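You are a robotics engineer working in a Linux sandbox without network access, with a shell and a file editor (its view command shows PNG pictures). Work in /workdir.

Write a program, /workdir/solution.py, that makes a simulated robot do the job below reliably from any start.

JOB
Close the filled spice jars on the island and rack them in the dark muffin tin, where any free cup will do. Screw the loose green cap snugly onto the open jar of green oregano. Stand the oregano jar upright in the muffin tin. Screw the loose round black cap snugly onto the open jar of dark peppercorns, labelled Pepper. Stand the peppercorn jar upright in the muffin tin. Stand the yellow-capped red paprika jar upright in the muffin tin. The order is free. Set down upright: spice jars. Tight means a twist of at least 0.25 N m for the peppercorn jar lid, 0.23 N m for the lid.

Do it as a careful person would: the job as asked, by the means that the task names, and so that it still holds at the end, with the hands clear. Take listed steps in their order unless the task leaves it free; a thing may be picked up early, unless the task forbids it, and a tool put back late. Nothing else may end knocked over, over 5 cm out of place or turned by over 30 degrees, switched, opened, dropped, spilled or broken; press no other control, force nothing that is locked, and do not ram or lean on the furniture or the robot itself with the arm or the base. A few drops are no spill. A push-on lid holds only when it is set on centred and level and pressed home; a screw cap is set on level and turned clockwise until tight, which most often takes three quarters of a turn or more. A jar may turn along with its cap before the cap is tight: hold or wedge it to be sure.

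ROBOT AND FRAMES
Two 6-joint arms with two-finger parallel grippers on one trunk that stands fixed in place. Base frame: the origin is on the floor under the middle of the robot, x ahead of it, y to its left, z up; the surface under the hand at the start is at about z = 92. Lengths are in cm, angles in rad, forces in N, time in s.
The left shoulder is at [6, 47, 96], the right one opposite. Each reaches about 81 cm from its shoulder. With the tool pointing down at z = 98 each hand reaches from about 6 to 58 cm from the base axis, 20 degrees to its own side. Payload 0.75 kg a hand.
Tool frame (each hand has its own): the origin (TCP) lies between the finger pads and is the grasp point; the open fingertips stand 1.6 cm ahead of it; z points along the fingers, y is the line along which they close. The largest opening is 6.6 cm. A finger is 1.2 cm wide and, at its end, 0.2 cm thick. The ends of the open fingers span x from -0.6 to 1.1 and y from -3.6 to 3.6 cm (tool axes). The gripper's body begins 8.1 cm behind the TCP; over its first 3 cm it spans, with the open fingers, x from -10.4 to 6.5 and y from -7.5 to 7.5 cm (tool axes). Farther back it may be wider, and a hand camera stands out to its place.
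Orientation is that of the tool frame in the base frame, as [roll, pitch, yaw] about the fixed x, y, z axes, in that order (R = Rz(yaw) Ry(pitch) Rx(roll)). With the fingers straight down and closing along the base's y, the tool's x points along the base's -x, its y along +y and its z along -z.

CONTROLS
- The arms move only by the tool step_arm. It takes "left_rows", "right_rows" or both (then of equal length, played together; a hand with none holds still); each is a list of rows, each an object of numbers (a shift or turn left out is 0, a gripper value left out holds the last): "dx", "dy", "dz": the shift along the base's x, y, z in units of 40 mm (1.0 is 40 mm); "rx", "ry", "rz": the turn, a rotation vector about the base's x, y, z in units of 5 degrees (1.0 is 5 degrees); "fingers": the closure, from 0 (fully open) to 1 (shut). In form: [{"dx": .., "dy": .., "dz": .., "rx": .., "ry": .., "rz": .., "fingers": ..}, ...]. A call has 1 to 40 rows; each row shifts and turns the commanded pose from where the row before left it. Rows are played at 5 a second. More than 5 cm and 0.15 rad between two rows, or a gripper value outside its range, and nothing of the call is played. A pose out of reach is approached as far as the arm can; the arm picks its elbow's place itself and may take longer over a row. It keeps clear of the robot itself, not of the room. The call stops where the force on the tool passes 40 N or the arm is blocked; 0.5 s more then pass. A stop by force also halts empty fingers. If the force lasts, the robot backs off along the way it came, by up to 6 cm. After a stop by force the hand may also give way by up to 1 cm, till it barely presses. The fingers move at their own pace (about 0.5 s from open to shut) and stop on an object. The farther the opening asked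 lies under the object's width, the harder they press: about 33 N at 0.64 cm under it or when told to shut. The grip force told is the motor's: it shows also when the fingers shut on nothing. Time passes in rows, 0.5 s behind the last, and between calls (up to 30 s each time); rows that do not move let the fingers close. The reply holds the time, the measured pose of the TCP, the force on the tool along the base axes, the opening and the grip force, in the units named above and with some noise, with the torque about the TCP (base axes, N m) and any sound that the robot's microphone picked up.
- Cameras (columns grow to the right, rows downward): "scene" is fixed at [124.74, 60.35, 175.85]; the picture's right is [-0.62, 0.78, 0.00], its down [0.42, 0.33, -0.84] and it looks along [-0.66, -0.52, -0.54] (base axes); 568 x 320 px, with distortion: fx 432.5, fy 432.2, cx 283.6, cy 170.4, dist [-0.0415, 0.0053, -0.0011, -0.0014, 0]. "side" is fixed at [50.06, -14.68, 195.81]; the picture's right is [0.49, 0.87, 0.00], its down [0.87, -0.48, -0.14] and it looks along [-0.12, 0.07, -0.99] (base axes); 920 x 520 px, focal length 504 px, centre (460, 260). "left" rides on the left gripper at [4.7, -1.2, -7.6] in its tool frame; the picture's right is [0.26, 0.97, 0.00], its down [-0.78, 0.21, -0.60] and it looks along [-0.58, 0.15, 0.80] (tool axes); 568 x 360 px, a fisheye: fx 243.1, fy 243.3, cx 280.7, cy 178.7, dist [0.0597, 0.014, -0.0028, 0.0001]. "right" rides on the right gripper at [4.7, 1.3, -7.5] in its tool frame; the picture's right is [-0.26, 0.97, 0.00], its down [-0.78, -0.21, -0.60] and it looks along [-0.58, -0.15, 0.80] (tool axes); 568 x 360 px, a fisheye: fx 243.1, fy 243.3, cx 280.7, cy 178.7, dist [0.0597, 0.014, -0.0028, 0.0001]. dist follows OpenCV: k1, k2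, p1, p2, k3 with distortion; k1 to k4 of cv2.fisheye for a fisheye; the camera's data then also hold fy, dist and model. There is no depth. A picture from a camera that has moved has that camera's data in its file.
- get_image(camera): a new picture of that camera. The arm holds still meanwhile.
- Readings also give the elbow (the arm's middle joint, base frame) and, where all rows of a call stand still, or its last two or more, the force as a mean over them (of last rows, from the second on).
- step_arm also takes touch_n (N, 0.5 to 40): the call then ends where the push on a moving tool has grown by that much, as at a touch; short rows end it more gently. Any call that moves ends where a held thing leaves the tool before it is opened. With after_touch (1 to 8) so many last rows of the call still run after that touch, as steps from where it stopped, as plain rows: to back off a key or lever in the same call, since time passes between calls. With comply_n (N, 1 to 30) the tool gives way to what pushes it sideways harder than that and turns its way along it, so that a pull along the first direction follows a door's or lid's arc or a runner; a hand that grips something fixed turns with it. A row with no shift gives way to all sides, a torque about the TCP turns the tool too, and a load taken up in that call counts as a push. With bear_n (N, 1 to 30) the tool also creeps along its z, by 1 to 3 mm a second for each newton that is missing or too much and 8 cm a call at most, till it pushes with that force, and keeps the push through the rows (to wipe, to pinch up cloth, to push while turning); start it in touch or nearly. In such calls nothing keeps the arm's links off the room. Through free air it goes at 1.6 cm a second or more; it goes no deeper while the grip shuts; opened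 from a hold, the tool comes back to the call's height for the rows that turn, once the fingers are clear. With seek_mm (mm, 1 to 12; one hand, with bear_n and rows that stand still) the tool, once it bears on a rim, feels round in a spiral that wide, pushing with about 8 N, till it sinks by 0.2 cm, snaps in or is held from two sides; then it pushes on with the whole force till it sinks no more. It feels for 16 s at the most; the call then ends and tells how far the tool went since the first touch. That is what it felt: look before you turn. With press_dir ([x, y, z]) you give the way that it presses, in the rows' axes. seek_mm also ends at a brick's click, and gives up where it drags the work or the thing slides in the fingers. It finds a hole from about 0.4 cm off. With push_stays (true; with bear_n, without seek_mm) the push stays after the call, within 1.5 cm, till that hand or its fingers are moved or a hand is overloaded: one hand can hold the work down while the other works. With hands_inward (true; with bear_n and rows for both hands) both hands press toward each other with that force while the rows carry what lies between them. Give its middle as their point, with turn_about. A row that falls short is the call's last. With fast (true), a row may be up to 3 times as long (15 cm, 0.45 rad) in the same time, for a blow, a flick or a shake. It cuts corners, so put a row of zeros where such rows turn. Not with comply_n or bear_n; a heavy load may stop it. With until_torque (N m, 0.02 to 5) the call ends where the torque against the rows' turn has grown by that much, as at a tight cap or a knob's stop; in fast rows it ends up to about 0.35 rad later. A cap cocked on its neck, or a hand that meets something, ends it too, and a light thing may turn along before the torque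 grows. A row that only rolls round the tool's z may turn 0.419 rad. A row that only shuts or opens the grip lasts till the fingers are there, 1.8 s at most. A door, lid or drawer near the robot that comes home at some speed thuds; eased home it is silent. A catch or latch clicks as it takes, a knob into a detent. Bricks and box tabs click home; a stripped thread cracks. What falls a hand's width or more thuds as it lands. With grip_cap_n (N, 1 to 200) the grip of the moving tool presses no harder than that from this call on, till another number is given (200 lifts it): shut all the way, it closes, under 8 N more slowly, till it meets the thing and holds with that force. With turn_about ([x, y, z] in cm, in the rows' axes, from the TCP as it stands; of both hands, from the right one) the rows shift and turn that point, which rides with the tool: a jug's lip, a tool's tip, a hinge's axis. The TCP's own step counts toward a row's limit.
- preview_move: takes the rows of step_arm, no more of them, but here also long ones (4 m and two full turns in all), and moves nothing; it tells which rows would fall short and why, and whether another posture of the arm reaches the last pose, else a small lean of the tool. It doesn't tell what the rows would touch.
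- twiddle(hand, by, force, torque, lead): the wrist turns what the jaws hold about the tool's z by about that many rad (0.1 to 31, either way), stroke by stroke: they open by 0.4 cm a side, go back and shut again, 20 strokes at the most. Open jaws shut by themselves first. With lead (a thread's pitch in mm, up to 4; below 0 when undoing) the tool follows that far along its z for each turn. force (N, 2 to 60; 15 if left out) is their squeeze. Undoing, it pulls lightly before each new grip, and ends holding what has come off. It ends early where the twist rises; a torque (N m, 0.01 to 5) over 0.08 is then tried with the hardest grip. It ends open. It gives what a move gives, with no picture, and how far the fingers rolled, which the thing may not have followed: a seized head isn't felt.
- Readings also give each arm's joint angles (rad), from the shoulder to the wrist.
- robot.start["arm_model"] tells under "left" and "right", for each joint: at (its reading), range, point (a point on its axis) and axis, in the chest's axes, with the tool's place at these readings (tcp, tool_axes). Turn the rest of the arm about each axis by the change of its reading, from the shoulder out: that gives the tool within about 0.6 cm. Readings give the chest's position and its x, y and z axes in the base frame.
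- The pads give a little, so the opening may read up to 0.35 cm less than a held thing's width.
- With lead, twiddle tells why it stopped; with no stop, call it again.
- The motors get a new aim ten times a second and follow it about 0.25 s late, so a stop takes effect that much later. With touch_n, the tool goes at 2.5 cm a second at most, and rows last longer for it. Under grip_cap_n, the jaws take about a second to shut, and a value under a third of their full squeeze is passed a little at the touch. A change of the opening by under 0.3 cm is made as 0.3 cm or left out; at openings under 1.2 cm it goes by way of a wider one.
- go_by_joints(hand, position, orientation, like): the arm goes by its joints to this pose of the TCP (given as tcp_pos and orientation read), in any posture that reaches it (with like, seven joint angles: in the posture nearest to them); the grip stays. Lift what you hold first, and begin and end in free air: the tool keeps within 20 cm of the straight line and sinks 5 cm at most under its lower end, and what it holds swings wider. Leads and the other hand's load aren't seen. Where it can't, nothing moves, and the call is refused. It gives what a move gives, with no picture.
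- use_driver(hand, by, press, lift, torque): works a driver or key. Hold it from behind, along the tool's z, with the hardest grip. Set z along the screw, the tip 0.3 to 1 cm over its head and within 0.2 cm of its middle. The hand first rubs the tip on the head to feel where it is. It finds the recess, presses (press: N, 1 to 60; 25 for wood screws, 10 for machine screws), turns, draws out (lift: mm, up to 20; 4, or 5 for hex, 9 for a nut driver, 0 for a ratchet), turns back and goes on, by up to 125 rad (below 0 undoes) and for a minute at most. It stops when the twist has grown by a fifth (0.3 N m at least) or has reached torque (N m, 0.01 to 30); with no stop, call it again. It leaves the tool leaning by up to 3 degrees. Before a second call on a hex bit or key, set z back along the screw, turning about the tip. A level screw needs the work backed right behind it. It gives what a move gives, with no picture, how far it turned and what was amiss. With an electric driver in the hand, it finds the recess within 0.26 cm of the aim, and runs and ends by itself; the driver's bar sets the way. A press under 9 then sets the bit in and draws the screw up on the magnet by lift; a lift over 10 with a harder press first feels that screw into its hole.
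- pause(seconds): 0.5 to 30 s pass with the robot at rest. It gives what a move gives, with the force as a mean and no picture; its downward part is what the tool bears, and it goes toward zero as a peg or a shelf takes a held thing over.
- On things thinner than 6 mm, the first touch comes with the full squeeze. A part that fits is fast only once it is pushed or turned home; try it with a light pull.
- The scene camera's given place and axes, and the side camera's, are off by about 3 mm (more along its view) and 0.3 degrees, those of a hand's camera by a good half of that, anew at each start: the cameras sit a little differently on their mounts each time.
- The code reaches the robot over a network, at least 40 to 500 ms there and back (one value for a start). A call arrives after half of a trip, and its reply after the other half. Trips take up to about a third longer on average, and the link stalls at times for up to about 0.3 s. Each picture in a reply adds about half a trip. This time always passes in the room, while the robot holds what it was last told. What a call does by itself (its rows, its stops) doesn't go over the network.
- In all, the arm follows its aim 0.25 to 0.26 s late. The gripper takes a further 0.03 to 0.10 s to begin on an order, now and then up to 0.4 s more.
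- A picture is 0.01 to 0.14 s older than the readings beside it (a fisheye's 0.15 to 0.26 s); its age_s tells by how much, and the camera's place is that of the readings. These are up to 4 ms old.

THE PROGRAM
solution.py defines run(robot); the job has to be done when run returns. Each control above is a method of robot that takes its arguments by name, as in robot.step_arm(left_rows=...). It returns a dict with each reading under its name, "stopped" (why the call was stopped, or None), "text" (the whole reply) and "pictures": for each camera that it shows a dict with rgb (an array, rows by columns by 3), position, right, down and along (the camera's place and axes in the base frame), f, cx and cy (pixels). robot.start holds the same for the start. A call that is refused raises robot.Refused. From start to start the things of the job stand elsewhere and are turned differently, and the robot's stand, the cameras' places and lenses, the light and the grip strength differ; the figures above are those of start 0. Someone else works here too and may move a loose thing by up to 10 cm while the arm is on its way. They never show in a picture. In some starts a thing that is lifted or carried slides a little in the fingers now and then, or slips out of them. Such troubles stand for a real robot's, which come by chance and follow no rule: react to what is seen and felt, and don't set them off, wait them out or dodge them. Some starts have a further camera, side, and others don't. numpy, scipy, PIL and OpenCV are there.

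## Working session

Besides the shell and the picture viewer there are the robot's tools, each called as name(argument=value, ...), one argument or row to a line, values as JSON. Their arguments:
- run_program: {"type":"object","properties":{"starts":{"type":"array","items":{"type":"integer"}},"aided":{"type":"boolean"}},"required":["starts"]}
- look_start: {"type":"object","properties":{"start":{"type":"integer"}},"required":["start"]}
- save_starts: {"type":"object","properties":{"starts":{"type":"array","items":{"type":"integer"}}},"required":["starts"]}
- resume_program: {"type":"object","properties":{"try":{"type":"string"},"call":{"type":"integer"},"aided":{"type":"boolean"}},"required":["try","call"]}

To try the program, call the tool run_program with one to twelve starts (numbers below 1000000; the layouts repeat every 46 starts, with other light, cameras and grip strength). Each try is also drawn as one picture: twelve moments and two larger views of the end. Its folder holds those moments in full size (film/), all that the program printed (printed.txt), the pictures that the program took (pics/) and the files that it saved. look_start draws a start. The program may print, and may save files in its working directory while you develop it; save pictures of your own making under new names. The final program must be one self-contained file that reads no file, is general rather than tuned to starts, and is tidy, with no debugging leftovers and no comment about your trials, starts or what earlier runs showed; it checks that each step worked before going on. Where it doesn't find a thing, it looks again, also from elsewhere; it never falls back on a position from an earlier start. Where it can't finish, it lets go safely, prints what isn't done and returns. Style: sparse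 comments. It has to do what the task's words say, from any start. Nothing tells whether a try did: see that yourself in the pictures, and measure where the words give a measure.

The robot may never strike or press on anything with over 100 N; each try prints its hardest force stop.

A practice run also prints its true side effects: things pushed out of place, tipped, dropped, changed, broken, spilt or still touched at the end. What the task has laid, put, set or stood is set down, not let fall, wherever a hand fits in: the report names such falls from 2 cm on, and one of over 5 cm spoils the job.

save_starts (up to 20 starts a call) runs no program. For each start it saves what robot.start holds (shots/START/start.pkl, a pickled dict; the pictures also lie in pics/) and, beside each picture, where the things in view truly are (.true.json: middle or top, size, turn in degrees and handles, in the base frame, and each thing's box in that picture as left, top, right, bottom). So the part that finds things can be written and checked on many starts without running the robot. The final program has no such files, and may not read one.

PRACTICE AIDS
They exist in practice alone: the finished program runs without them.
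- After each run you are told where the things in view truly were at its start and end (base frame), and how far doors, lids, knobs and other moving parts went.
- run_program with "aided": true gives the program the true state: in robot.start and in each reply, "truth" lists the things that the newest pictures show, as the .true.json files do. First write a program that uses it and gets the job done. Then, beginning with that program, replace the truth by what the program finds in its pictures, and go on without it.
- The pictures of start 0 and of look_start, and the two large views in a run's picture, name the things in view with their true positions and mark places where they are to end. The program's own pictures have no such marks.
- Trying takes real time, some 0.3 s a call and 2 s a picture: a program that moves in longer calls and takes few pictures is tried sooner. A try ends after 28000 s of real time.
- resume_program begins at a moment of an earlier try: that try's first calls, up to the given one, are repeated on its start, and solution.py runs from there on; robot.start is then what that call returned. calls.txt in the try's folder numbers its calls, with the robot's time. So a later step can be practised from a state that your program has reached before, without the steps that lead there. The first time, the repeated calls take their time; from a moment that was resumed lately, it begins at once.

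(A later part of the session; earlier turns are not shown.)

```bash
cd /workdir; cat dev/src/6_world.py dev/src/7_plan.py
```

```text
# ---------------------------------------------------------------- free space

OPEN = 6.6
BULGES = np.vstack([[0, 0]] + [radius * circle(8)[:, :2] for radius in (7, 3.5, 12)])


def box(xs, ys, zs):
    return np.array(list(itertools.product(xs, ys, zs)), float)


FINGER = np.vstack([box((-.15 - .25 * d, .9 + .28 * d), (0, .2 + .46 * d), (1.6 - d,)) for d in np.arange(0, 6.6, 1.3)]
                   + [box((-2.5, 2.7), (3.3,), (-7,))])
BODY = np.vstack([box((-2, 2), np.linspace(-7.6, 7.6, 7), (-7.8, -10.5)), box((4.3, 6.3), (-2.3, 2.3), (-7.6, -9.8)),
                  *[box((x,), (-2.1, 2.1), (z,)) for x, z in ((-10.2, -9.7), (-11.3, -12), (-6.3, -11.4), (-7.5, -14.2))]])


class Load:
    """A thing with its foot here, gripped in this pose. Its foot and axis are kept in the tool frame."""

    def __init__(self, thing, grip, foot, pose):
        self.thing, self.arm, self.pitch = thing, grip.arm, grip.pitch
        self.shape, self.fit, self.seen, self.balks = thing.shape, 0, True, 0
        self.sighted = None  # the foot as the hand's camera has it
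        self.put(foot, thing.axes[:, 2], pose)
        self.as_taken = self.foot, self.axis

    def put(self, foot, axis, pose=None):
        p, R = pose or self.arm.pose()
        self.foot, self.axis = (foot - p) @ R, axis @ R

    def slid(self):
        return norm(self.foot - self.as_taken[0])

    def secure(self):
        return self.slid() < max(self.thing.height / 6, .9)

    def placed(self, as_taken=False):
        """Its foot and its axes in the base frame."""
        (p, R), (foot, axis) = self.arm.pose(), self.as_taken if as_taken else (self.foot, self.axis)
        ahead = unit(np.cross([0, 1, 0], axis))
        return p + R @ foot, R @ np.column_stack([ahead, np.cross(axis, ahead), axis])

    def corners(self):
        foot, axes = self.placed()
        return foot + self.thing.hull() @ axes.T


def arm_points(arm, q, opening=OPEN, load=None):
    """Points that cover the hand, the forearm and the load, each with a level and an upright radius."""
    elbow, wrist, p, R = arm.chain(q)
    finger = FINGER + [0, opening / 2, 0]
    hand = p + np.vstack([finger, finger * [1, -1, 1], BODY]) @ R.T
    tube = np.vstack([np.linspace(p - 11.5 * R[:, 2], wrist, 4), np.linspace(wrist, elbow, 9)[1:]])
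    parts = [np.c_[hand, np.zeros((len(hand), 2))], np.c_[tube, np.full((len(tube), 2), 3.3)]]
    if load:
        axis = p + np.linspace(load.foot, load.foot + load.axis * load.thing.height, 3) @ R.T
        parts.append(np.c_[axis, np.tile([1, norm((R @ load.axis)[:2])], (3, 1)) * load.thing.radius])
    return np.vstack(parts)


class Counter:
    """The counter top as the views show it: how much room there is at each place, and what else stands on it."""

    def __init__(self, views, tin, things=()):
        self.grid = grid = Grid((12, -90), (100, 90), 1)
        points = grid.plane(TABLE)
        gap = tin.distance(points)
        total, weight, known = 0, 0, gap < 4
        for view in views:
            if view.colours:
                uv, ray = view.project(points), view.pos - points
                seen = view.without([tin, *things]).sees(uv)
                w = seen * unit(ray)[..., 2] ** 2 * np.minimum(1, 60 / norm(ray))
                total, weight = total + w * sample(view.colours["counter"], uv), weight + w
        for thing in things:
            known |= norm(grid.xy - thing.xy) < 6
        bare = ndimage.binary_opening(known | (total > .55 * weight) & (weight > .05), iterations=2)
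        labels = ndimage.label(bare)[0]
        bare = labels == grid.lookup(labels, tin.xy)
        top = cv2.fillConvexPoly(np.zeros(bare.shape, np.uint8), cv2.convexHull(cv2.findNonZero(bare.astype(np.uint8))), 1)
        self.inside = ndimage.distance_transform_edt(top)
        foreign = ndimage.binary_opening(~bare & (self.inside > 4) & (weight > .3), iterations=3)
        self.foreign = ndimage.distance_transform_edt(~foreign) if foreign.any() else np.full(bare.shape, 99.)
        self.room = ndimage.distance_transform_edt(ndimage.binary_closing(bare, iterations=2))
        self.points = points[bare & ~known][::3]


class World:
    """What is known of the scene, and the room that it leaves the arms."""

    def __init__(self, arms):
        self.arms, self.tin, self.counter = arms, None, None
        self.jars, self.caps = make_things()

    def loads(self):
        return [arm.load for arm in self.arms if arm.load]

    def loose(self):
        """The things that belong on the counter for now."""
        held = [load.thing for load in self.loads()]
        things = [jar for jar in self.jars if not jar.racked] + [jar.cap for jar in self.jars if not jar.capped]
        return [thing for thing in things if thing not in held]

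    def standing(self):
        return [thing for thing in self.loose() if thing.xy is not None] + [jar for jar in self.jars if jar.racked]

    def move_tin(self, tin):
        self.tin = tin
        for jar in self.jars:
            if jar.racked:
                jar.xy = tin.place(CUPS[jar.cup])[:2]

    def other(self, arm):
        return self.arms[arm is self.arms[0]]

    def posts(self, skip=(), target=None):
        """The standing things as rows of x, y, radius and top; the open fingers may come closer to their target."""
        posts = [(x, y, radius - .8 * (thing is target), top)
                 for thing in self.standing() if thing not in skip for x, y, radius, top in thing.posts()]
        return np.array(posts).reshape(-1, 4)

    def gaps(self, points, posts):
        """The level and the upright gap from each point to the counter, the tin, foreign things and each post."""
        level = np.column_stack([np.full(len(points), -9.), self.tin.distance(points),
                                 self.counter.grid.lookup(self.counter.foreign, points) + 1,
                                 distance.cdist(points[:, :2], posts[:, :2]) - posts[:, 2]])
        tops = np.r_[TABLE - 1.2, TIN_TOP - .8, TABLE + 14, posts[:, 3]]
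        return level - points[:, 3:4], points[:, 2:3] - points[:, 4:] - tops

    def clearance(self, points, posts):
        return np.maximum(*self.gaps(points, posts)).min()

    def ways(self, arm, start, goal, posts, load=None, bulges=BULGES):
        """Ways between two sets of joint angles, with their costs. A load is kept low; an empty hand rises."""
        opening, low = 2 * load.thing.radius if load else OPEN, load is not None
        ends = [self.clearance(arm_points(arm, q, opening, load), posts) - .3 for q in (start, goal)]
        for bulge in bulges:
            poses = arm.arc(start, goal, bulge, 1.6 if low else 3)
            poses[1:-1] = [arm.drawn_in(*pose) for pose in poses[1:-1]]
            p = np.array([point for point, _ in poses])
            run = np.r_[0, np.cumsum(norm(np.diff(p[:, :2], axis=0)))]
            margins = np.minimum(1.8, np.minimum(ends[0] + .2 * run, ends[1] + .2 * (run[-1] - run)))
            z = p[:, 2].copy()
            for k in range(1, len(p) - 1):
                level, upright = self.gaps(arm_points(arm, arm.solve(*poses[k]), opening, load), posts)
                least = p[k, 2] + margins[k] + .8 - upright[level < margins[k]].min()
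                z[k] = max(least, min(p[0, 2], p[-1, 2]) if low else TABLE + 16 if run[-1] > 25 else p[k, 2])
            z = np.max(z - 1.3 * abs(run - run[:, None]), axis=1)
            lifted = [arm.drawn_in(at(point, height), R) for (point, R), height in zip(poses, z)]
            poses = poses[:1] + lifted[int(z[0] < p[0, 2] + .5):len(z) - int(z[-1] < p[-1, 2] + .5)] + poses[-1:]
            path = arm.through(poses, 1.6 if low else 3)
            if all(arm.allows(q, .12) for q in path[1:]) and abs(np.diff(path, axis=0))[1:].max(initial=0) < .6:
                over_tin = ramp(-self.tin.distance(p), -2, 0)
                off_counter = ramp(-self.counter.grid.lookup(self.counter.inside, p), -4, 0)
                risk = np.mean(.5 * (z - z.min()) + 4 * over_tin + 12 * off_counter) if low else 0
                rise = z.max() - max(p[0, 2], p[-1, 2])
                yield run[-1] * (1 + risk) + (8 if low else 1) * rise, rise, path

    def route(self, arm, goal, target=None):
        """The best free way to these joint angles."""
        other = self.other(arm)
        theirs = arm_points(other, other.joints(), other.opening(), other.load)
        posts = np.vstack([self.posts(target=target), np.c_[theirs[:, [0, 1, 3]], theirs[:, 2] + theirs[:, 4]]])
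        best = None
        for way in self.ways(arm, arm.joints(), goal, posts, arm.load):
            best = min(best or way, way, key=lambda way: way[0])
            if not arm.load and best[1] < 1:
                break
        if best is None:
            raise Trouble(f"no free way for the {arm.name} arm")
        return best[2]


# ---------------------------------------------------------------- planning

PAD = np.array([.25, 0, 0])  # where a held thing's axis crosses the pads, in the tool frame
STROKE = 90 * DEG
SEAT_TURN, FIRST_TURN = 145 * DEG, 190 * DEG  # how the hand is turned as it sets a cap on, and how far it then turns it
HOVER = 1.9  # of a carried thing over what is under it


class Stuck(Trouble):
    """Nothing that remains to be done can be planned."""


@dataclass(frozen=True)
class Grip:
    arm: Arm
    pitch: float
    turn: float = 0  # of the fingers' heading, from the arm's own
    higher: float = 0

    def pose(self, point, back=0.0):
        """The tool's pose with its pads on the point, or that far back from it."""
        R = aim(self.arm.heading(point) + self.turn, self.pitch)
        p = point + self.higher * UP - R @ (PAD + back * UP)
        return self.arm.drawn_in(p, R) if back else (p, R)

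    def facing(self, point, back):
        """A pose that far back from which the point is well in view."""
        p, R = replace(self, pitch=max(self.pitch, 55 * DEG)).pose(point, back)
        return p, rot(np.cross(R[:, 2], unit(point + self.higher * UP - R @ PAD - p))) @ R


@dataclass(frozen=True)
class LyingGrip:
    """A grip from above across a fallen jar, with the pitch that it has once the jar stands."""
    arm: Arm
    pitch: float
    turn: float  # about the jar's axis
    jar: Jar

    def axes(self):
        return rz(self.jar.fallen) @ rot([self.turn, 0, 0]) @ aim(0, DOWN + self.pitch)

    def shallow(self):
        """How far the pads stay short of the jar's axis, to keep the open fingertips off the counter."""
        R = self.axes()
        tips = (box((-.2, .95), (-3.5, 3.5), (1.6,)) - PAD) @ R[2]
        return max(0, (tips.min() + self.jar.radius - .35) / R[2, 2])

    def pose(self, point, back=0.0):
        R = self.axes()
        p = point - R @ (PAD + (back + self.shallow()) * UP)
        return self.arm.drawn_in(p, R) if back else (p, R)

    facing = pose


@dataclass(frozen=True)
class Transfer:
    thing: Thing
    take: Grip
    give: Grip
    xy: np.ndarray
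    cup: int
    cost: float


def steadying(arm):
    """The grip from the side that keeps a jar from turning."""
    return Grip(arm, 11 * DEG, higher=.5)


def near_look(thing):
    return 8.5 if isinstance(thing, Jar) else 5.5


class Planner:
    """Chooses hands, grips and places. A cost of infinity means that it cannot be done."""

    def __init__(self, world):
        self.world = world

    def pose_cost(self, arm, poses, skip, spare):
        cost, posts = 0, self.world.posts(skip)
        for pose in poses:
            q = arm.solve(*pose)
            if not arm.allows(q, -.08 * spare) or abs(q[3]) > min(1.05, 2 * abs(q[4]) + .05):
                return np.inf
            gap = self.world.clearance(arm_points(arm, q), posts)
            if gap < .8 + .4 * spare:
                return np.inf
            stretch = 8 * max(0, .9 - q[2]) + 20 * max(0, .72 - q[2]) + 3 * max(0, q[2] - 2.5)
            cost = max(cost, 2 * max(0, 2.4 - gap) + stretch + .7 * abs(q[3]))
        return cost

    def grip_cost(self, grip, thing, point, spare=1, skip=()):
        """Cost of holding the thing with its grip point there, of coming and going, and of lifting it from there."""
        near, in_tin = near_look(thing), self.world.tin.distance(point) < 0
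        lift = 0 if thing in self.world.caps or thing.fallen is not None else HOVER + (TIN_TOP - CUP_FLOOR) * in_tin
        poses = [grip.pose(point), grip.pose(point + lift * UP), grip.pose(point, near / 2), grip.pose(point, near)]
        if abs((poses[2][0] - poses[0][0]) @ poses[0][1][:, 1]) > .7:
            return np.inf
        return self.pose_cost(grip.arm, poses, [thing, *skip], spare) + .4 * abs(grip.turn)

    def best_grip(self, arm, pitch, thing, foot, spare=1, skip=()):
        best, point = (np.inf, None), foot + thing.grip_height * UP
        widest = 140 if pitch > 70 * DEG else 40
        for turn in sorted(np.arange(-widest, widest + 1, 20) * DEG, key=abs):
            if best[0] > .4 * abs(turn):
                grip = Grip(arm, pitch, turn)
                best = min(best, (self.grip_cost(grip, thing, point, spare, skip), grip), key=lambda pair: pair[0])
        return best

    def ways_to_take(self, thing):
        pitches = (90, 75, 60, 48, 36, 26) if isinstance(thing, Jar) else (90, 78, 66, 54)
        for arm, pitch in itertools.product(self.world.arms, pitches):
            if arm.reach(thing.xy) < 80:
                cost, grip = self.best_grip(arm, pitch * DEG, thing, thing.foot(), 0)
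                if grip:
                    yield cost + abs(pitch - (60 if isinstance(thing, Jar) else 90)) / 40, grip

    def ways_to_lift(self, jar, pitches=(14, 22, 32, 44, 56)):
        for arm, pitch, turn in itertools.product(self.world.arms, pitches, (0, -10, 10, -20, 20, -28, 28)):
            grip = LyingGrip(arm, pitch * DEG, turn * DEG, jar)
            cost = self.grip_cost(grip, jar, jar.grip_point(), 0) if grip.shallow() < 1.15 else np.inf
            if cost < np.inf:
                yield cost + 3 * grip.shallow() + abs(pitch - 28) / 20, grip

    def way_cost(self, thing, take, give, xy, cup):
        """Cost of having to lift a jar over other things on its way."""
        arm, (p, R) = take.arm, take.pose(thing.grip_point())
        hover = at(xy, thing.grip_height + (TABLE if cup is None else TIN_TOP) + HOVER)
        start, goal = arm.solve(p + HOVER * UP, R), arm.solve(*give.pose(hover))
        least, load = 14, Load(thing, take, thing.foot(), (p, R))
        for _, rise, _ in self.world.ways(arm, start, goal, self.world.posts([thing]), load, BULGES[:9]):
            least = min(least, rise)
            if least < 1:
                return 0
        return .6 * least

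    def transfer(self, thing, places, takes=None, routed=True):
        """The cheapest carry to one of the places, each given as (cost, xy, cup)."""
        takes, best, routes = list(self.ways_to_take(thing)) if takes is None else takes, None, 0
        options = sorted(((a + b + (norm(xy - thing.xy) / 10 if cup is None else 0), take, xy, cup)
                          for (a, take), (b, xy, cup) in itertools.product(takes, places)), key=lambda option: option[0])
        for cost, take, xy, cup in options:
            if best and best.cost <= cost or routes > 16:
                break
            if take.arm.reach(xy) < 60 + 20 * np.cos(take.pitch):
                more, give = self.best_grip(take.arm, take.pitch, thing, at(xy, TABLE if cup is None else CUP_FLOOR))
                if give and (not best or cost + more < best.cost) and routed and isinstance(thing, Jar):
                    more, routes = more + self.way_cost(thing, take, give, xy, cup), routes + 1
                if give and (not best or cost + more < best.cost):
                    best = Transfer(thing, take, give, xy, cup, cost + more)
        return best

    def has_room(self, thing, xy, spare=0):
        world = self.world
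        good = (world.counter.grid.lookup(world.counter.room, xy) >= 3.5 + spare) & (world.tin.distance(xy) > 3 + spare)
        for post in world.posts([thing]):
            good &= norm(xy - post[:2]) > 5.5 + spare
        return good

    def spots(self, thing, cell=3):
        """Bare places on the counter for this thing."""
        xy = self.world.counter.grid.xy[::cell, ::cell].reshape(-1, 2)
        return xy[self.has_room(thing, xy, 2) & (xy[:, 0] < self.world.tin.x)]

    def free_cups(self):
        """The empty cups as places; the longer the way to them over the tin, the more they cost."""
        tin, taken = self.world.tin, [jar.cup for jar in self.world.jars]
        cups = tin.place(CUPS)[:, :2]
        over_tin = (tin.distance(cups[:, None] - np.arange(30)[:, None] * [1, 0]) < 0).sum(1)
        reach = np.min([arm.reach(cups) for arm in self.world.arms], 0)
        return [(max(0, over_tin[k] - 7) / 4, cups[k], k) for k in range(len(cups)) if k not in taken and reach[k] < 79]

    def cups_for(self, jar, later):
        """The cups that the jar can be stood in, each with its cost, which counts the later jars too, and the grip's."""
        world, home = self.world, (jar.xy, jar.base, jar.cup)
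        for cost, xy, cup in sorted(self.free_cups(), key=lambda place: place[0]):
            ease = min(self.best_grip(arm, pitch * DEG, jar, at(xy, CUP_FLOOR), 1.5, world.loose())[0]
                       for arm, pitch in itertools.product(world.arms, (60, 48, 36, 26)))
            if ease < np.inf:
                jar.xy, jar.base, jar.cup = xy, CUP_FLOOR, cup
                onward = self.outlook(later)
                jar.xy, jar.base, jar.cup = home
                yield cost + onward, ease, xy, cup

    def outlook(self, jars):
        """The cost of racking these jars."""
        least = 15 * len(jars)
        for cost, ease, _, _ in self.cups_for(jars[0], jars[1:]) if jars else ():
            least = min(least, cost + ease)
            if least < 1.5 * len(jars):
                break
        return least

    def to_tin(self, jar):
        """The next carry that brings the jar into the tin, or to where a hand can do so."""
        cups = list(self.cups_for(jar, [other for other in self.world.jars if other is not jar and not other.racked]))
        cups = [(cost - min(option[0] for option in cups), xy, cup) for cost, _, xy, cup in cups]
        best = self.transfer(jar, cups)
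        if best and best.cost < 6:
            return best
        home, takes, relays = jar.xy, list(self.ways_to_take(jar)), []
        spots = self.spots(jar, 4)
        spots = spots[norm(spots - home) > 6]
        for arm in self.world.arms:
            ease = abs(arm.reach(spots) - 55) / 10 + norm(spots - home) / 12
            for xy in spots[np.argsort(ease)[:6]]:
                jar.xy = xy
                onward = self.transfer(jar, cups, [way for way in self.ways_to_take(jar) if way[1].arm is arm])
                jar.xy = home
                if onward:
                    relays.append((onward.cost + 3, xy, None))
        relay = self.transfer(jar, relays, takes)
        return min(filter(None, (best, relay)), key=lambda plan: plan.cost, default=None)

    def twist_grip(self, arm, xy):
        """The screwing hand at mid-stroke, with its narrow side to the steadying hand."""
        return Grip(arm, DOWN, wrap(self.world.other(arm).heading(xy) - arm.heading(xy)))

    def station_cost(self, arm, jar, xy, spare):
        """Cost of closing the jar at xy with this arm from above and the other one from the side."""
        holder, middle = self.world.other(arm), self.twist_grip(arm, xy)
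        if not (26 < arm.reach(xy) < 49.2 - spare and 40 < holder.reach(xy) < 78 - spare):
            return np.inf
        hold, top = at(xy, TABLE + jar.grip_height), at(xy, TABLE + jar.closed_height + .6)
        side = [steadying(holder).pose(hold, back) for back in (0, 4, 8)]
        above = [replace(middle, turn=middle.turn + k * STROKE / 2).pose(top) for k in (-1, 0, 1)]
        cost = self.pose_cost(holder, side, [jar, jar.cap], spare)
        return cost + self.pose_cost(arm, above, [jar], spare) if cost < np.inf else cost

    def seat_cost(self, arm, jar, xy, spare):
        """Cost of capping the jar at xy with this arm, and of tightening it there or elsewhere."""
        if not 26 < arm.reach(xy) < 50.5 - spare:
            return np.inf
        top = at(xy, TABLE + jar.closed_height + .6)
        poses = [Grip(arm, DOWN, SEAT_TURN - turn).pose(top) for turn in np.linspace(0, FIRST_TURN, 5)]
        cost = self.pose_cost(arm, poses, [jar, jar.cap], spare)
        return cost + min(7, *(self.station_cost(either, jar, xy, spare) for either in self.world.arms))

    def to_close(self, jar):
        """For the next step in closing the jar: its cost, the screwing arm, and the carry that comes first, if any."""
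        best, takes = (np.inf, None, None), list(self.ways_to_take(jar))
        cost_at, toll = (self.station_cost, 4) if jar.capped else (self.seat_cost, 8)
        for arm in self.world.arms:
            fetch = 0 if jar.capped or self.cap_grip(arm, jar.cap) else 3 + max(0, arm.reach(jar.cap.xy) - 55) / 5
            best = min(best, (cost_at(arm, jar, jar.xy, 0) + fetch, arm, None), key=lambda option: option[0])
            if best[0] > toll + fetch:
                spots = sorted(self.spots(jar, 2), key=lambda xy: norm(xy - jar.xy))
                places = ((cost_at(arm, jar, xy, 1.5), xy, None) for xy in spots)
                plan = self.transfer(jar, list(itertools.islice((p for p in places if p[0] < np.inf), 40)), takes)
                if plan:
                    best = min(best, (plan.cost + toll + fetch, arm, plan), key=lambda option: option[0])
        return best

    def cap_grip(self, arm, cap):
        return self.best_grip(arm, DOWN, cap, cap.foot(), 0)[1]

    def within_reach(self, arm, cap):
        """A carry that brings the cap to where this arm can take it from above, or else nearer to there."""
        spots = sorted(self.spots(cap, 2), key=lambda xy: norm(xy - cap.xy))
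        near = (xy for xy in spots if arm.reach(xy) < 54 and self.best_grip(arm, DOWN, cap, at(xy, TABLE))[1])
        places = [(abs(arm.reach(xy) - 48) / 6, xy, None) for xy in itertools.islice(near, 15)]
        nearer = [(arm.reach(xy) / 3, xy, None) for xy in spots if arm.reach(xy) < arm.reach(cap.xy) - 4]
        return self.transfer(cap, places) or self.transfer(cap, nearer)

    def to_stand(self, jar):
        """The step that stands a fallen jar up, or else one that draws it to where that can be done."""
        home, takes = jar.xy, sorted(self.ways_to_lift(jar), key=lambda way: way[0])
        plan = self.transfer(jar, [(0, xy, None) for xy in self.spots(jar, 2)], takes[:8])
        if plan:
            return "carry", plan
        grips = [grip for _, grip in sorted(self.ways_to_lift(jar, (0, -16, -32)), key=lambda way: way[0])[:4]]
        body = np.array(jar.posts())[:, :2]
        for shift in np.vstack([length * circle(16)[:, :2] for length in (6, 10, 15)]):
            swept = body + np.linspace(.4, 1, 4)[:, None, None] * shift
            if self.has_room(jar, swept).all():
                jar.xy = home + shift
                easy = min((cost for cost, _ in self.ways_to_lift(jar)), default=np.inf) < 3
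                jar.xy = home
                for grip in grips if easy else ():
                    if all(self.grip_cost(grip, jar, jar.grip_point(home + k * shift), 0) < np.inf for k in (.3, .65, 1)):
                        return "draw", grip, home + shift
        return None

    def make_room(self, jar):
        """A carry that takes the nearest other thing away from a jar for which there is no plan."""
        others = [t for t in self.world.standing() if t is not jar and t.base == TABLE and t.fallen is None]
        for other in sorted(others, key=lambda thing: norm(thing.xy - jar.xy)):
            places = [(max(0, 25 - norm(xy - jar.xy)) / 2, xy, None) for xy in self.spots(other) if norm(xy - other.xy) > 6]
            plan = self.transfer(other, places)
            if plan:
                return plan
        return None

    def next_step(self):
        """What to do now: the name of one of the job's methods, and its arguments."""
        todo = [jar for jar in self.world.jars if not jar.racked and jar.xy is not None]
        upright = [jar for jar in todo if jar.fallen is None]
        for jar in todo:
            step = jar not in upright and self.to_stand(jar)
            if step:
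                return step
        for jar in upright:
            plan = jar.tight and self.to_tin(jar)
            if plan:
                return "carry", plan
        options = [(*self.to_close(jar), jar) for jar in upright if not jar.tight and (jar.capped or jar.cap.xy is not None)]
        for cost, arm, plan, jar in sorted(options, key=lambda option: option[0] - 4 * option[3].capped):
            if arm is None:
                continue
            if plan:
                return "carry", plan
            if jar.capped:
                return "tighten", arm, jar
            if self.cap_grip(arm, jar.cap):
                return "cap", arm, jar
            plan = self.within_reach(arm, jar.cap)
            if plan:
                return "carry", plan
        for jar in todo:
            plan = self.make_room(jar)
            if plan:
                return "carry", plan
        raise Stuck("no way was found to go on")
```

```bash
cd /workdir; cat dev/src/9_job.py
```

```text
# ---------------------------------------------------------------- the job

SNUG = .52  # N m as the wrist reads it, with about 0.1 of its own friction
SNUG_ENOUGH = .43  # where the jar turns in the steadying hand before that
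STEPS, SETBACKS = 50, 15
BORE = 1.8  # inner radius of a cap


class Job:
    def __init__(self, robot):
        self.link = Link(robot)
        self.arms = [Arm(self.link, name) for name in ("left", "right")]
        self.world = World(self.arms)
        self.eyes = Eyes(self.link, self.world)
        self.planner = Planner(self.world)

    def check(self, arm, stopped=None):
        if arm.load and arm.opening() < 2 * arm.load.thing.radius - 1.2:
            thing = arm.load.thing
            thing.xy, arm.load = arm.load.placed()[0][:2], None
            raise Moved(f"the {thing.name} slipped out of the {arm.name} hand")
        if stopped and arm.joints()[2] > .95:  # a stretched arm reads its own friction as a large force
            raise Trouble(f"the {arm.name} arm was stopped: {stopped}")

    def travel(self, arm, pose, target=None):
        for _ in range(3):
            stopped = arm.follow(self.world.route(arm, arm.solve(*pose), target))
            self.check(arm, stopped)
            if norm(arm.pose()[0] - pose[0]) < (1.5 if stopped else 3.5):
                return
        raise Trouble(f"the {arm.name} arm does not get through")

    def rest(self, arm):
        if norm(arm.pose()[0] - arm.rest()[0]) > 4:
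            self.travel(arm, arm.rest())

    def approach(self, grip, thing):
        """Comes up to the thing, looking again at each stage, and ends with the open pads around it."""
        arm, near = grip.arm, near_look(thing)
        self.travel(arm, grip.facing(thing.grip_point(), 15), thing)
        view = self.eyes.look(arm)
        self.eyes.locate(view, thing)
        self.eyes.check_others(view, thing)
        for _ in range(3):
            self.travel(arm, grip.pose(thing.grip_point(), near), thing)
            if self.eyes.locate(self.eyes.look(arm), thing) < 1:
                break
        else:
            raise Moved(f"the {thing.name} cannot be made out")
        arm.settle(*grip.pose(thing.grip_point(), .55 * near), within=.3)
        if self.eyes.locate(self.eyes.look(arm), thing) > 1:
            raise Moved(f"the {thing.name} is not where it was")
        thing.touched = True
        self.check(arm, arm.move(*grip.pose(thing.grip_point()), step=1))
        arm.settle(*grip.pose(thing.grip_point()))

    def grasp(self, arm, thing):
        if abs(arm.fingers(1) - (2 * thing.radius - .15)) > .6:
            raise Moved(f"the {arm.name} hand missed the {thing.name}")

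    def pick(self, grip, thing):
        arm = grip.arm
        self.approach(grip, thing)
        height = arm.pose()[0][2]
        self.grasp(arm, thing)
        p, R = arm.pose()
        crept = .55 * (p[2] - height) * UP  # the hand creeps as it shuts, partly with the thing
        foot = thing.foot() + crept - R[:, 1] * ((thing.grip_point() - p) @ R[:, 1])
        arm.load = Load(thing, grip, foot, (p, R))
        if isinstance(thing, Jar):
            view = self.eyes.picture(arm.name)
            found, fit = fit_shape(view, thing.shape, foot, thing.axes, np.eye(3), (.75, .75, .45))
            arm.load = Load(thing, grip, found if fit > .25 else foot, (p, R))
            self.eyes.note_jar(view, arm.load)
        thing.fallen = None

    def watch(self, arm, view=None):
        """Looks at the held thing. Returns how far it has moved in the fingers."""
        self.check(arm)
        measure = self.eyes.track_jar if isinstance(arm.load.thing, Jar) else self.eyes.track_cap
        return measure(view or self.eyes.picture(arm.name), arm.load)

    def over_tin(self, load):
        return self.world.tin.distance(load.placed()[0]) < load.thing.radius + .3

    def lift(self, arm):
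        """Lifts the held thing clear of what is under it. Tells whether it still sits well in the fingers."""
        load = arm.load
        for _ in range(3):
            rise = (TIN_TOP if self.over_tin(load) else TABLE) + HOVER - load.corners()[:, 2].min()
            if rise < .8:
                break
            p, R = arm.pose()
            self.check(arm, arm.move(*arm.drawn_in(p + (rise + .3) * UP, R), step=.7))
            self.watch(arm)
        return load.secure()

    def look_past_load(self, arm):
        view = self.eyes.look(arm)
        self.check(arm)
        return view

    def upright(self, grip, foot):
        """The pose that stands the held thing on that point."""
        load, R = grip.arm.load, grip.pose(foot)[1]
        R = rot(np.cross(R @ load.axis, UP)) @ R
        return foot - R @ load.foot, R

    def haul(self, grip, foot, anyhow):
        """Carries the held thing in short stretches, with a look at it after each. Gives up if it slides far."""
        arm, load = grip.arm, grip.arm.load
        for _ in range(8):
            if not (anyhow or self.over_tin(load) or load.secure()):
                return False
            if self.lift(arm) or anyhow or self.over_tin(load):
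                path = self.world.route(arm, arm.solve(*self.upright(grip, foot)))[1:]
                while path:
                    n = 2 if self.world.tin.distance(load.placed()[0]) < 9 else 4
                    self.check(arm, arm.follow(halved([arm.joints()] + path[:n])))
                    path = path[n:]
                    if self.watch(arm) > .4:
                        break
                else:
                    return True
        raise Trouble(f"the {load.thing.name} keeps sliding in the fingers")

    def lower(self, arm, p, R):
        """Lowers the tool to p, and a little farther, till its load bears on something."""
        lowest = p[2] - 1 - (0 if arm.load.seen else arm.load.slid())
        if arm.pose()[0][2] > p[2] + 1.2:
            self.check(arm, arm.move(p + .7 * UP, R, step=.6))
        for _ in range(12):
            z = arm.pose()[0][2]
            arm.move(at(p, z - .7), R, step=.35)
            self.check(arm)
            if z - arm.pose()[0][2] < .2 or arm.force()[2] > 22 or arm.pose()[0][2] < lowest:
                return

    def withdraw(self, arm, back):
        """Lets go and draws the hand back along its fingers."""
        arm.relax()
        if arm.opening() > 1.5:
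            arm.fingers(0)
        arm.load = None
        p, R = arm.pose()
        arm.move(*arm.drawn_in(p - back * R[:, 2] + .5 * UP, R), step=1.2)
        if arm.opening() < OPEN - .3:
            arm.fingers(0)

    def set_down(self, grip, xy, cup=None):
        arm, thing, floor = grip.arm, grip.arm.load.thing, TABLE if cup is None else CUP_FLOOR
        self.lower(arm, *self.upright(grip, at(xy, floor)))
        if isinstance(thing, Jar):
            view = self.eyes.picture(arm.name)
            self.watch(arm, view)
            foot, axes = arm.load.placed()
            caught = self.over_tin(arm.load) and foot[2] > floor + 1.6
            if arm.load.seen and (caught or axes[2, 2] < np.cos(14 * DEG)) and arm.load.balks < 3:
                arm.load.balks += 1
                raise Trouble(f"the {thing.name} does not go down")
            thing.cup, thing.label = cup, Pattern(view, thing.radius, (3, 7.6), at(foot, floor), np.eye(3))
        thing.xy, thing.base = arm.load.placed()[0][:2], floor
        self.withdraw(arm, near_look(thing))

    def sink(self, grip, xy):
        """Lowers the held jar into a cup, and tells whether it went in without catching."""
        arm = grip.arm
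        arm.settle(*self.upright(grip, at(xy, TIN_TOP + HOVER / 2)), within=.25, tries=4)
        for height in (2.1, 1):
            self.check(arm, arm.move(*self.upright(grip, at(xy, CUP_FLOOR + height)), step=.4))
            if self.watch(arm) > .5:
                foot = arm.load.placed()[0]
                return norm(foot - at(xy, CUP_FLOOR)) < 1.2
        return True

    def rack(self, grip, cup):
        arm, jar = grip.arm, grip.arm.load.thing
        for _ in range(4):
            if not self.haul(grip, self.world.tin.place(CUPS[cup]) + HOVER * UP, False) or not arm.load.seen:
                break
            self.eyes.check_tin(self.look_past_load(arm))
            xy = self.world.tin.place(CUPS[cup])[:2]
            if self.sink(grip, xy):
                self.set_down(grip, xy, cup)
                return self.eyes.check_racked(self.eyes.look(arm), jar)
        self.put_down(arm)

    def carry(self, plan):
        arm = plan.take.arm
        self.pick(plan.take, plan.thing)
        if plan.cup is not None:
            self.rack(plan.give, plan.cup)
        elif self.haul(plan.give, at(plan.xy, TABLE + HOVER), False):
            self.set_down(plan.give, plan.xy)
        else:
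            self.put_down(arm)

    def draw(self, grip, xy):
        """Moves a fallen jar as it lies, just clear of the counter."""
        arm, jar = grip.arm, grip.jar
        self.approach(grip, jar)
        self.grasp(arm, jar)
        (p, R), shift = arm.pose(), at(xy - jar.xy, 0)
        way = (p, R), arm.drawn_in(p + .1 * shift + UP, R), (p + shift + UP, R)
        self.check(arm, arm.follow(arm.through(way, 1)))
        arm.move(p + shift - .2 * UP, R, step=.3)
        jar.xy = jar.xy + (arm.pose()[0] - p)[:2]
        self.withdraw(arm, 7)

    def find_mouth(self, grip, jar):
        """Looks into the jar from straight above, past the held cap."""
        arm = grip.arm
        for _ in range(3):
            R = grip.pose(jar.foot())[1]
            self.travel(arm, arm.drawn_in(jar.foot() + (jar.height + 6.5) * UP - R @ [3, -1.2 * arm.side, 0], R))
            view = self.look_past_load(arm)
            self.watch(arm, view)
            if not arm.load.secure():
                raise Trouble(f"the {jar.cap.name} has slid in the fingers")
            foot, fit = fit_shape(view.without([arm.load]), jar.mouth, jar.foot())
            shift = norm(foot[:2] - jar.xy)
            if fit < .25:
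                shift = self.eyes.locate(view, jar) + 1
            else:
                jar.xy = foot[:2]
            if self.planner.seat_cost(arm, jar, jar.xy, -1) == np.inf:
                break
            if shift < 1:
                return
        raise Moved(f"the {jar.name} is not where it was")

    def seat(self, grip, jar, aside, deeper):
        """Hooks the tilted cap over the near side of the neck and levels it. Tells whether it sank in."""
        arm, out = grip.arm, at(unit(jar.xy - grip.arm.shoulder[:2]), 0)
        mouth = jar.foot() + jar.height * UP + aside * np.cross(UP, out)
        depth = jar.height + jar.cap.height - jar.closed_height - .3

        def pose(across, height, tilt):
            turn = rot(np.cross(out, UP) * tilt * DEG)
            R, low_edge = turn @ self.upright(grip, mouth)[1], mouth + (across - BORE) * out + height * UP
            return low_edge + BORE * turn @ out - R @ arm.load.foot, R

        arm.move(*pose(-2.2, 1.9, 22))
        arm.move(*pose(-1.4, 1.1, 22), step=.3)
        arm.move(*pose(-.75, .45 - deeper, 22), step=.3)
        jar.offered = jar.touched = True
        hook = (.35, -.65, 22), (.3, -.68, 12), (.2, -.8, 0)
        arm.follow(arm.through([arm.pose(), *(pose(across, z - deeper, tilt) for across, z, tilt in hook)], .2))
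        self.lower(arm, *pose(0, -depth, 0))
        seated = arm.load.placed()[0][2] < mouth[2] - depth + .5
        arm.relax()
        if not seated:
            self.check(arm, arm.move(*pose(0, 2, 0), step=.7))
        return seated

    def cap(self, arm, jar):
        """Sets the loose cap on the jar's neck and gives it a first half turn."""
        grip = Grip(arm, DOWN, SEAT_TURN)
        self.pick(self.planner.cap_grip(arm, jar.cap), jar.cap)
        if not self.lift(arm):
            return self.put_down(arm)
        for aside, deeper in ((0, 0), (0, .25), (.2, .15), (-.2, .15), (0, .45)):
            self.find_mouth(grip, jar)
            if self.seat(grip, jar, aside, deeper):
                break
        else:
            raise Trouble(f"the {jar.cap.name} does not go onto the {jar.name}")
        arm.roll(FIRST_TURN, 7.5 * DEG, bear_n=3, until_torque=.2)
        jar.xy = arm.load.placed()[0][:2]
        jar.wear_cap(jar.closed_height + .2)
        self.withdraw(arm, 6)

    def tighten(self, arm, jar):
        holder = self.world.other(arm)
        self.approach(steadying(holder), jar)
        self.grasp(holder, jar)
        holder.relax()
        self.twist(arm, jar)
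        self.withdraw(arm, 7)
        self.rest(arm)
        self.withdraw(holder, 8)

    def twist(self, arm, jar):
        """Turns the cap clockwise, stroke by stroke, till the wrist feels it snug."""
        holder, grip = self.world.other(arm), self.planner.twist_grip(arm, jar.xy)
        self.travel(arm, grip.pose(jar.foot() + jar.height * UP, 6), jar)
        foot, fit = fit_shape(self.eyes.look(arm), jar.top, jar.foot(), reach=1.2)
        if fit < .25:
            raise Moved(f"the {jar.cap.name} is not on the {jar.name}")
        offset = foot[:2] - holder.pose()[0][:2]
        R = replace(grip, turn=grip.turn + STROKE / 2).pose(foot)[1]
        arm.settle(foot + (jar.height + 2.5) * UP, R, within=.25, tries=3)
        wanted = SNUG
        for stroke in range(10):
            top = max(jar.closed_height, jar.height - .1 * stroke) + .4
            arm.settle(at(holder.pose()[0][:2] + offset, jar.base + top) - .1 * R[:, 0], R)
            self.grasp(arm, jar.cap)
            if arm.roll(STROKE, 5 * DEG, bear_n=3, until_torque=.3):
                if self.snug(arm, wanted):
                    jar.tight, jar.xy = True, holder.pose()[0][:2] + offset
                    return jar.wear_cap(jar.closed_height)
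                wanted = max(wanted - .03, SNUG_ENOUGH)
            arm.relax()
            arm.fingers(.1)
        raise Trouble(f"the {jar.cap.name} does not come tight")

    def snug(self, arm, wanted):
        twists = []
        for _ in range(12):
            arm.roll(2 * DEG, DEG)
            twists.append(arm.read("moment")[2])
            if len(twists) > 1 and min(twists[-2:]) > wanted - .06 and np.mean(twists[-2:]) > wanted:
                return True
        return False

    def put_down(self, arm):
        """Sets what the hand holds on the counter: where it is, if there is room, or else on the nearest bare place."""
        load, (p, R) = arm.load, arm.pose()
        load.thing.xy = xy = load.placed()[0][:2]
        grip = Grip(arm, load.pitch, wrap(np.arctan2(-R[0, 1], R[1, 1]) - arm.heading(xy)))
        if not self.planner.has_room(load.thing, xy) or R[2] @ load.axis < .7:
            places = [(0, xy, None) for xy in self.planner.spots(load.thing, 2)]
            plan = self.planner.transfer(load.thing, places, [(0, grip)], False)
            if plan:
                grip, xy = plan.give, plan.xy
                self.haul(grip, at(xy, TABLE + HOVER), True)
        self.set_down(grip, xy)

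    def clear_hands(self):
        for arm in sorted(self.arms, key=lambda arm: -arm.pose()[0][2]):
            if arm.load:
                arm.relax()
                self.put_down(arm)
            elif arm.pose()[0][2] < TABLE + 17 or arm.opening() < OPEN - .3:
                self.withdraw(arm, 7)
            self.rest(arm)

    def step(self):
        action, *args = self.planner.next_step()
        getattr(self, action)(*args)
        for arm in self.arms:
            self.rest(arm)

    def undone(self):
        left = [f"the {jar.cap.name} is not tight on the {jar.name}" for jar in self.world.jars if not jar.tight]
        return left + [f"the {jar.name} is not seen standing in the tin" for jar in self.world.jars if not jar.confirmed]

    def work(self):
        setbacks, unsure = 0, False
        for _ in range(STEPS):
            if setbacks >= SETBACKS or not (unsure or self.undone()):
                return
            try:
                if self.world.counter is None:
                    self.eyes.survey()
                elif unsure:
                    self.clear_hands()
                    self.eyes.search(setbacks)
                unsure = False
                if self.undone():
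                    self.step()
            except Trouble as why:
                print(f"Setback: {why}.")
                setbacks, unsure = setbacks + (3 if isinstance(why, Stuck) else 1), True

    def let_go(self):
        for _ in range(3 if self.world.counter else 0):
            try:
                return self.clear_hands()
            except Trouble as why:
                print(f"While letting go: {why}.")


def run(robot):
    job = Job(robot)
    try:
        job.work()
    finally:
        job.let_go()
        print("Not done: " + "; ".join(job.undone()) + "." if job.undone() else "All three jars are closed and racked.")
```

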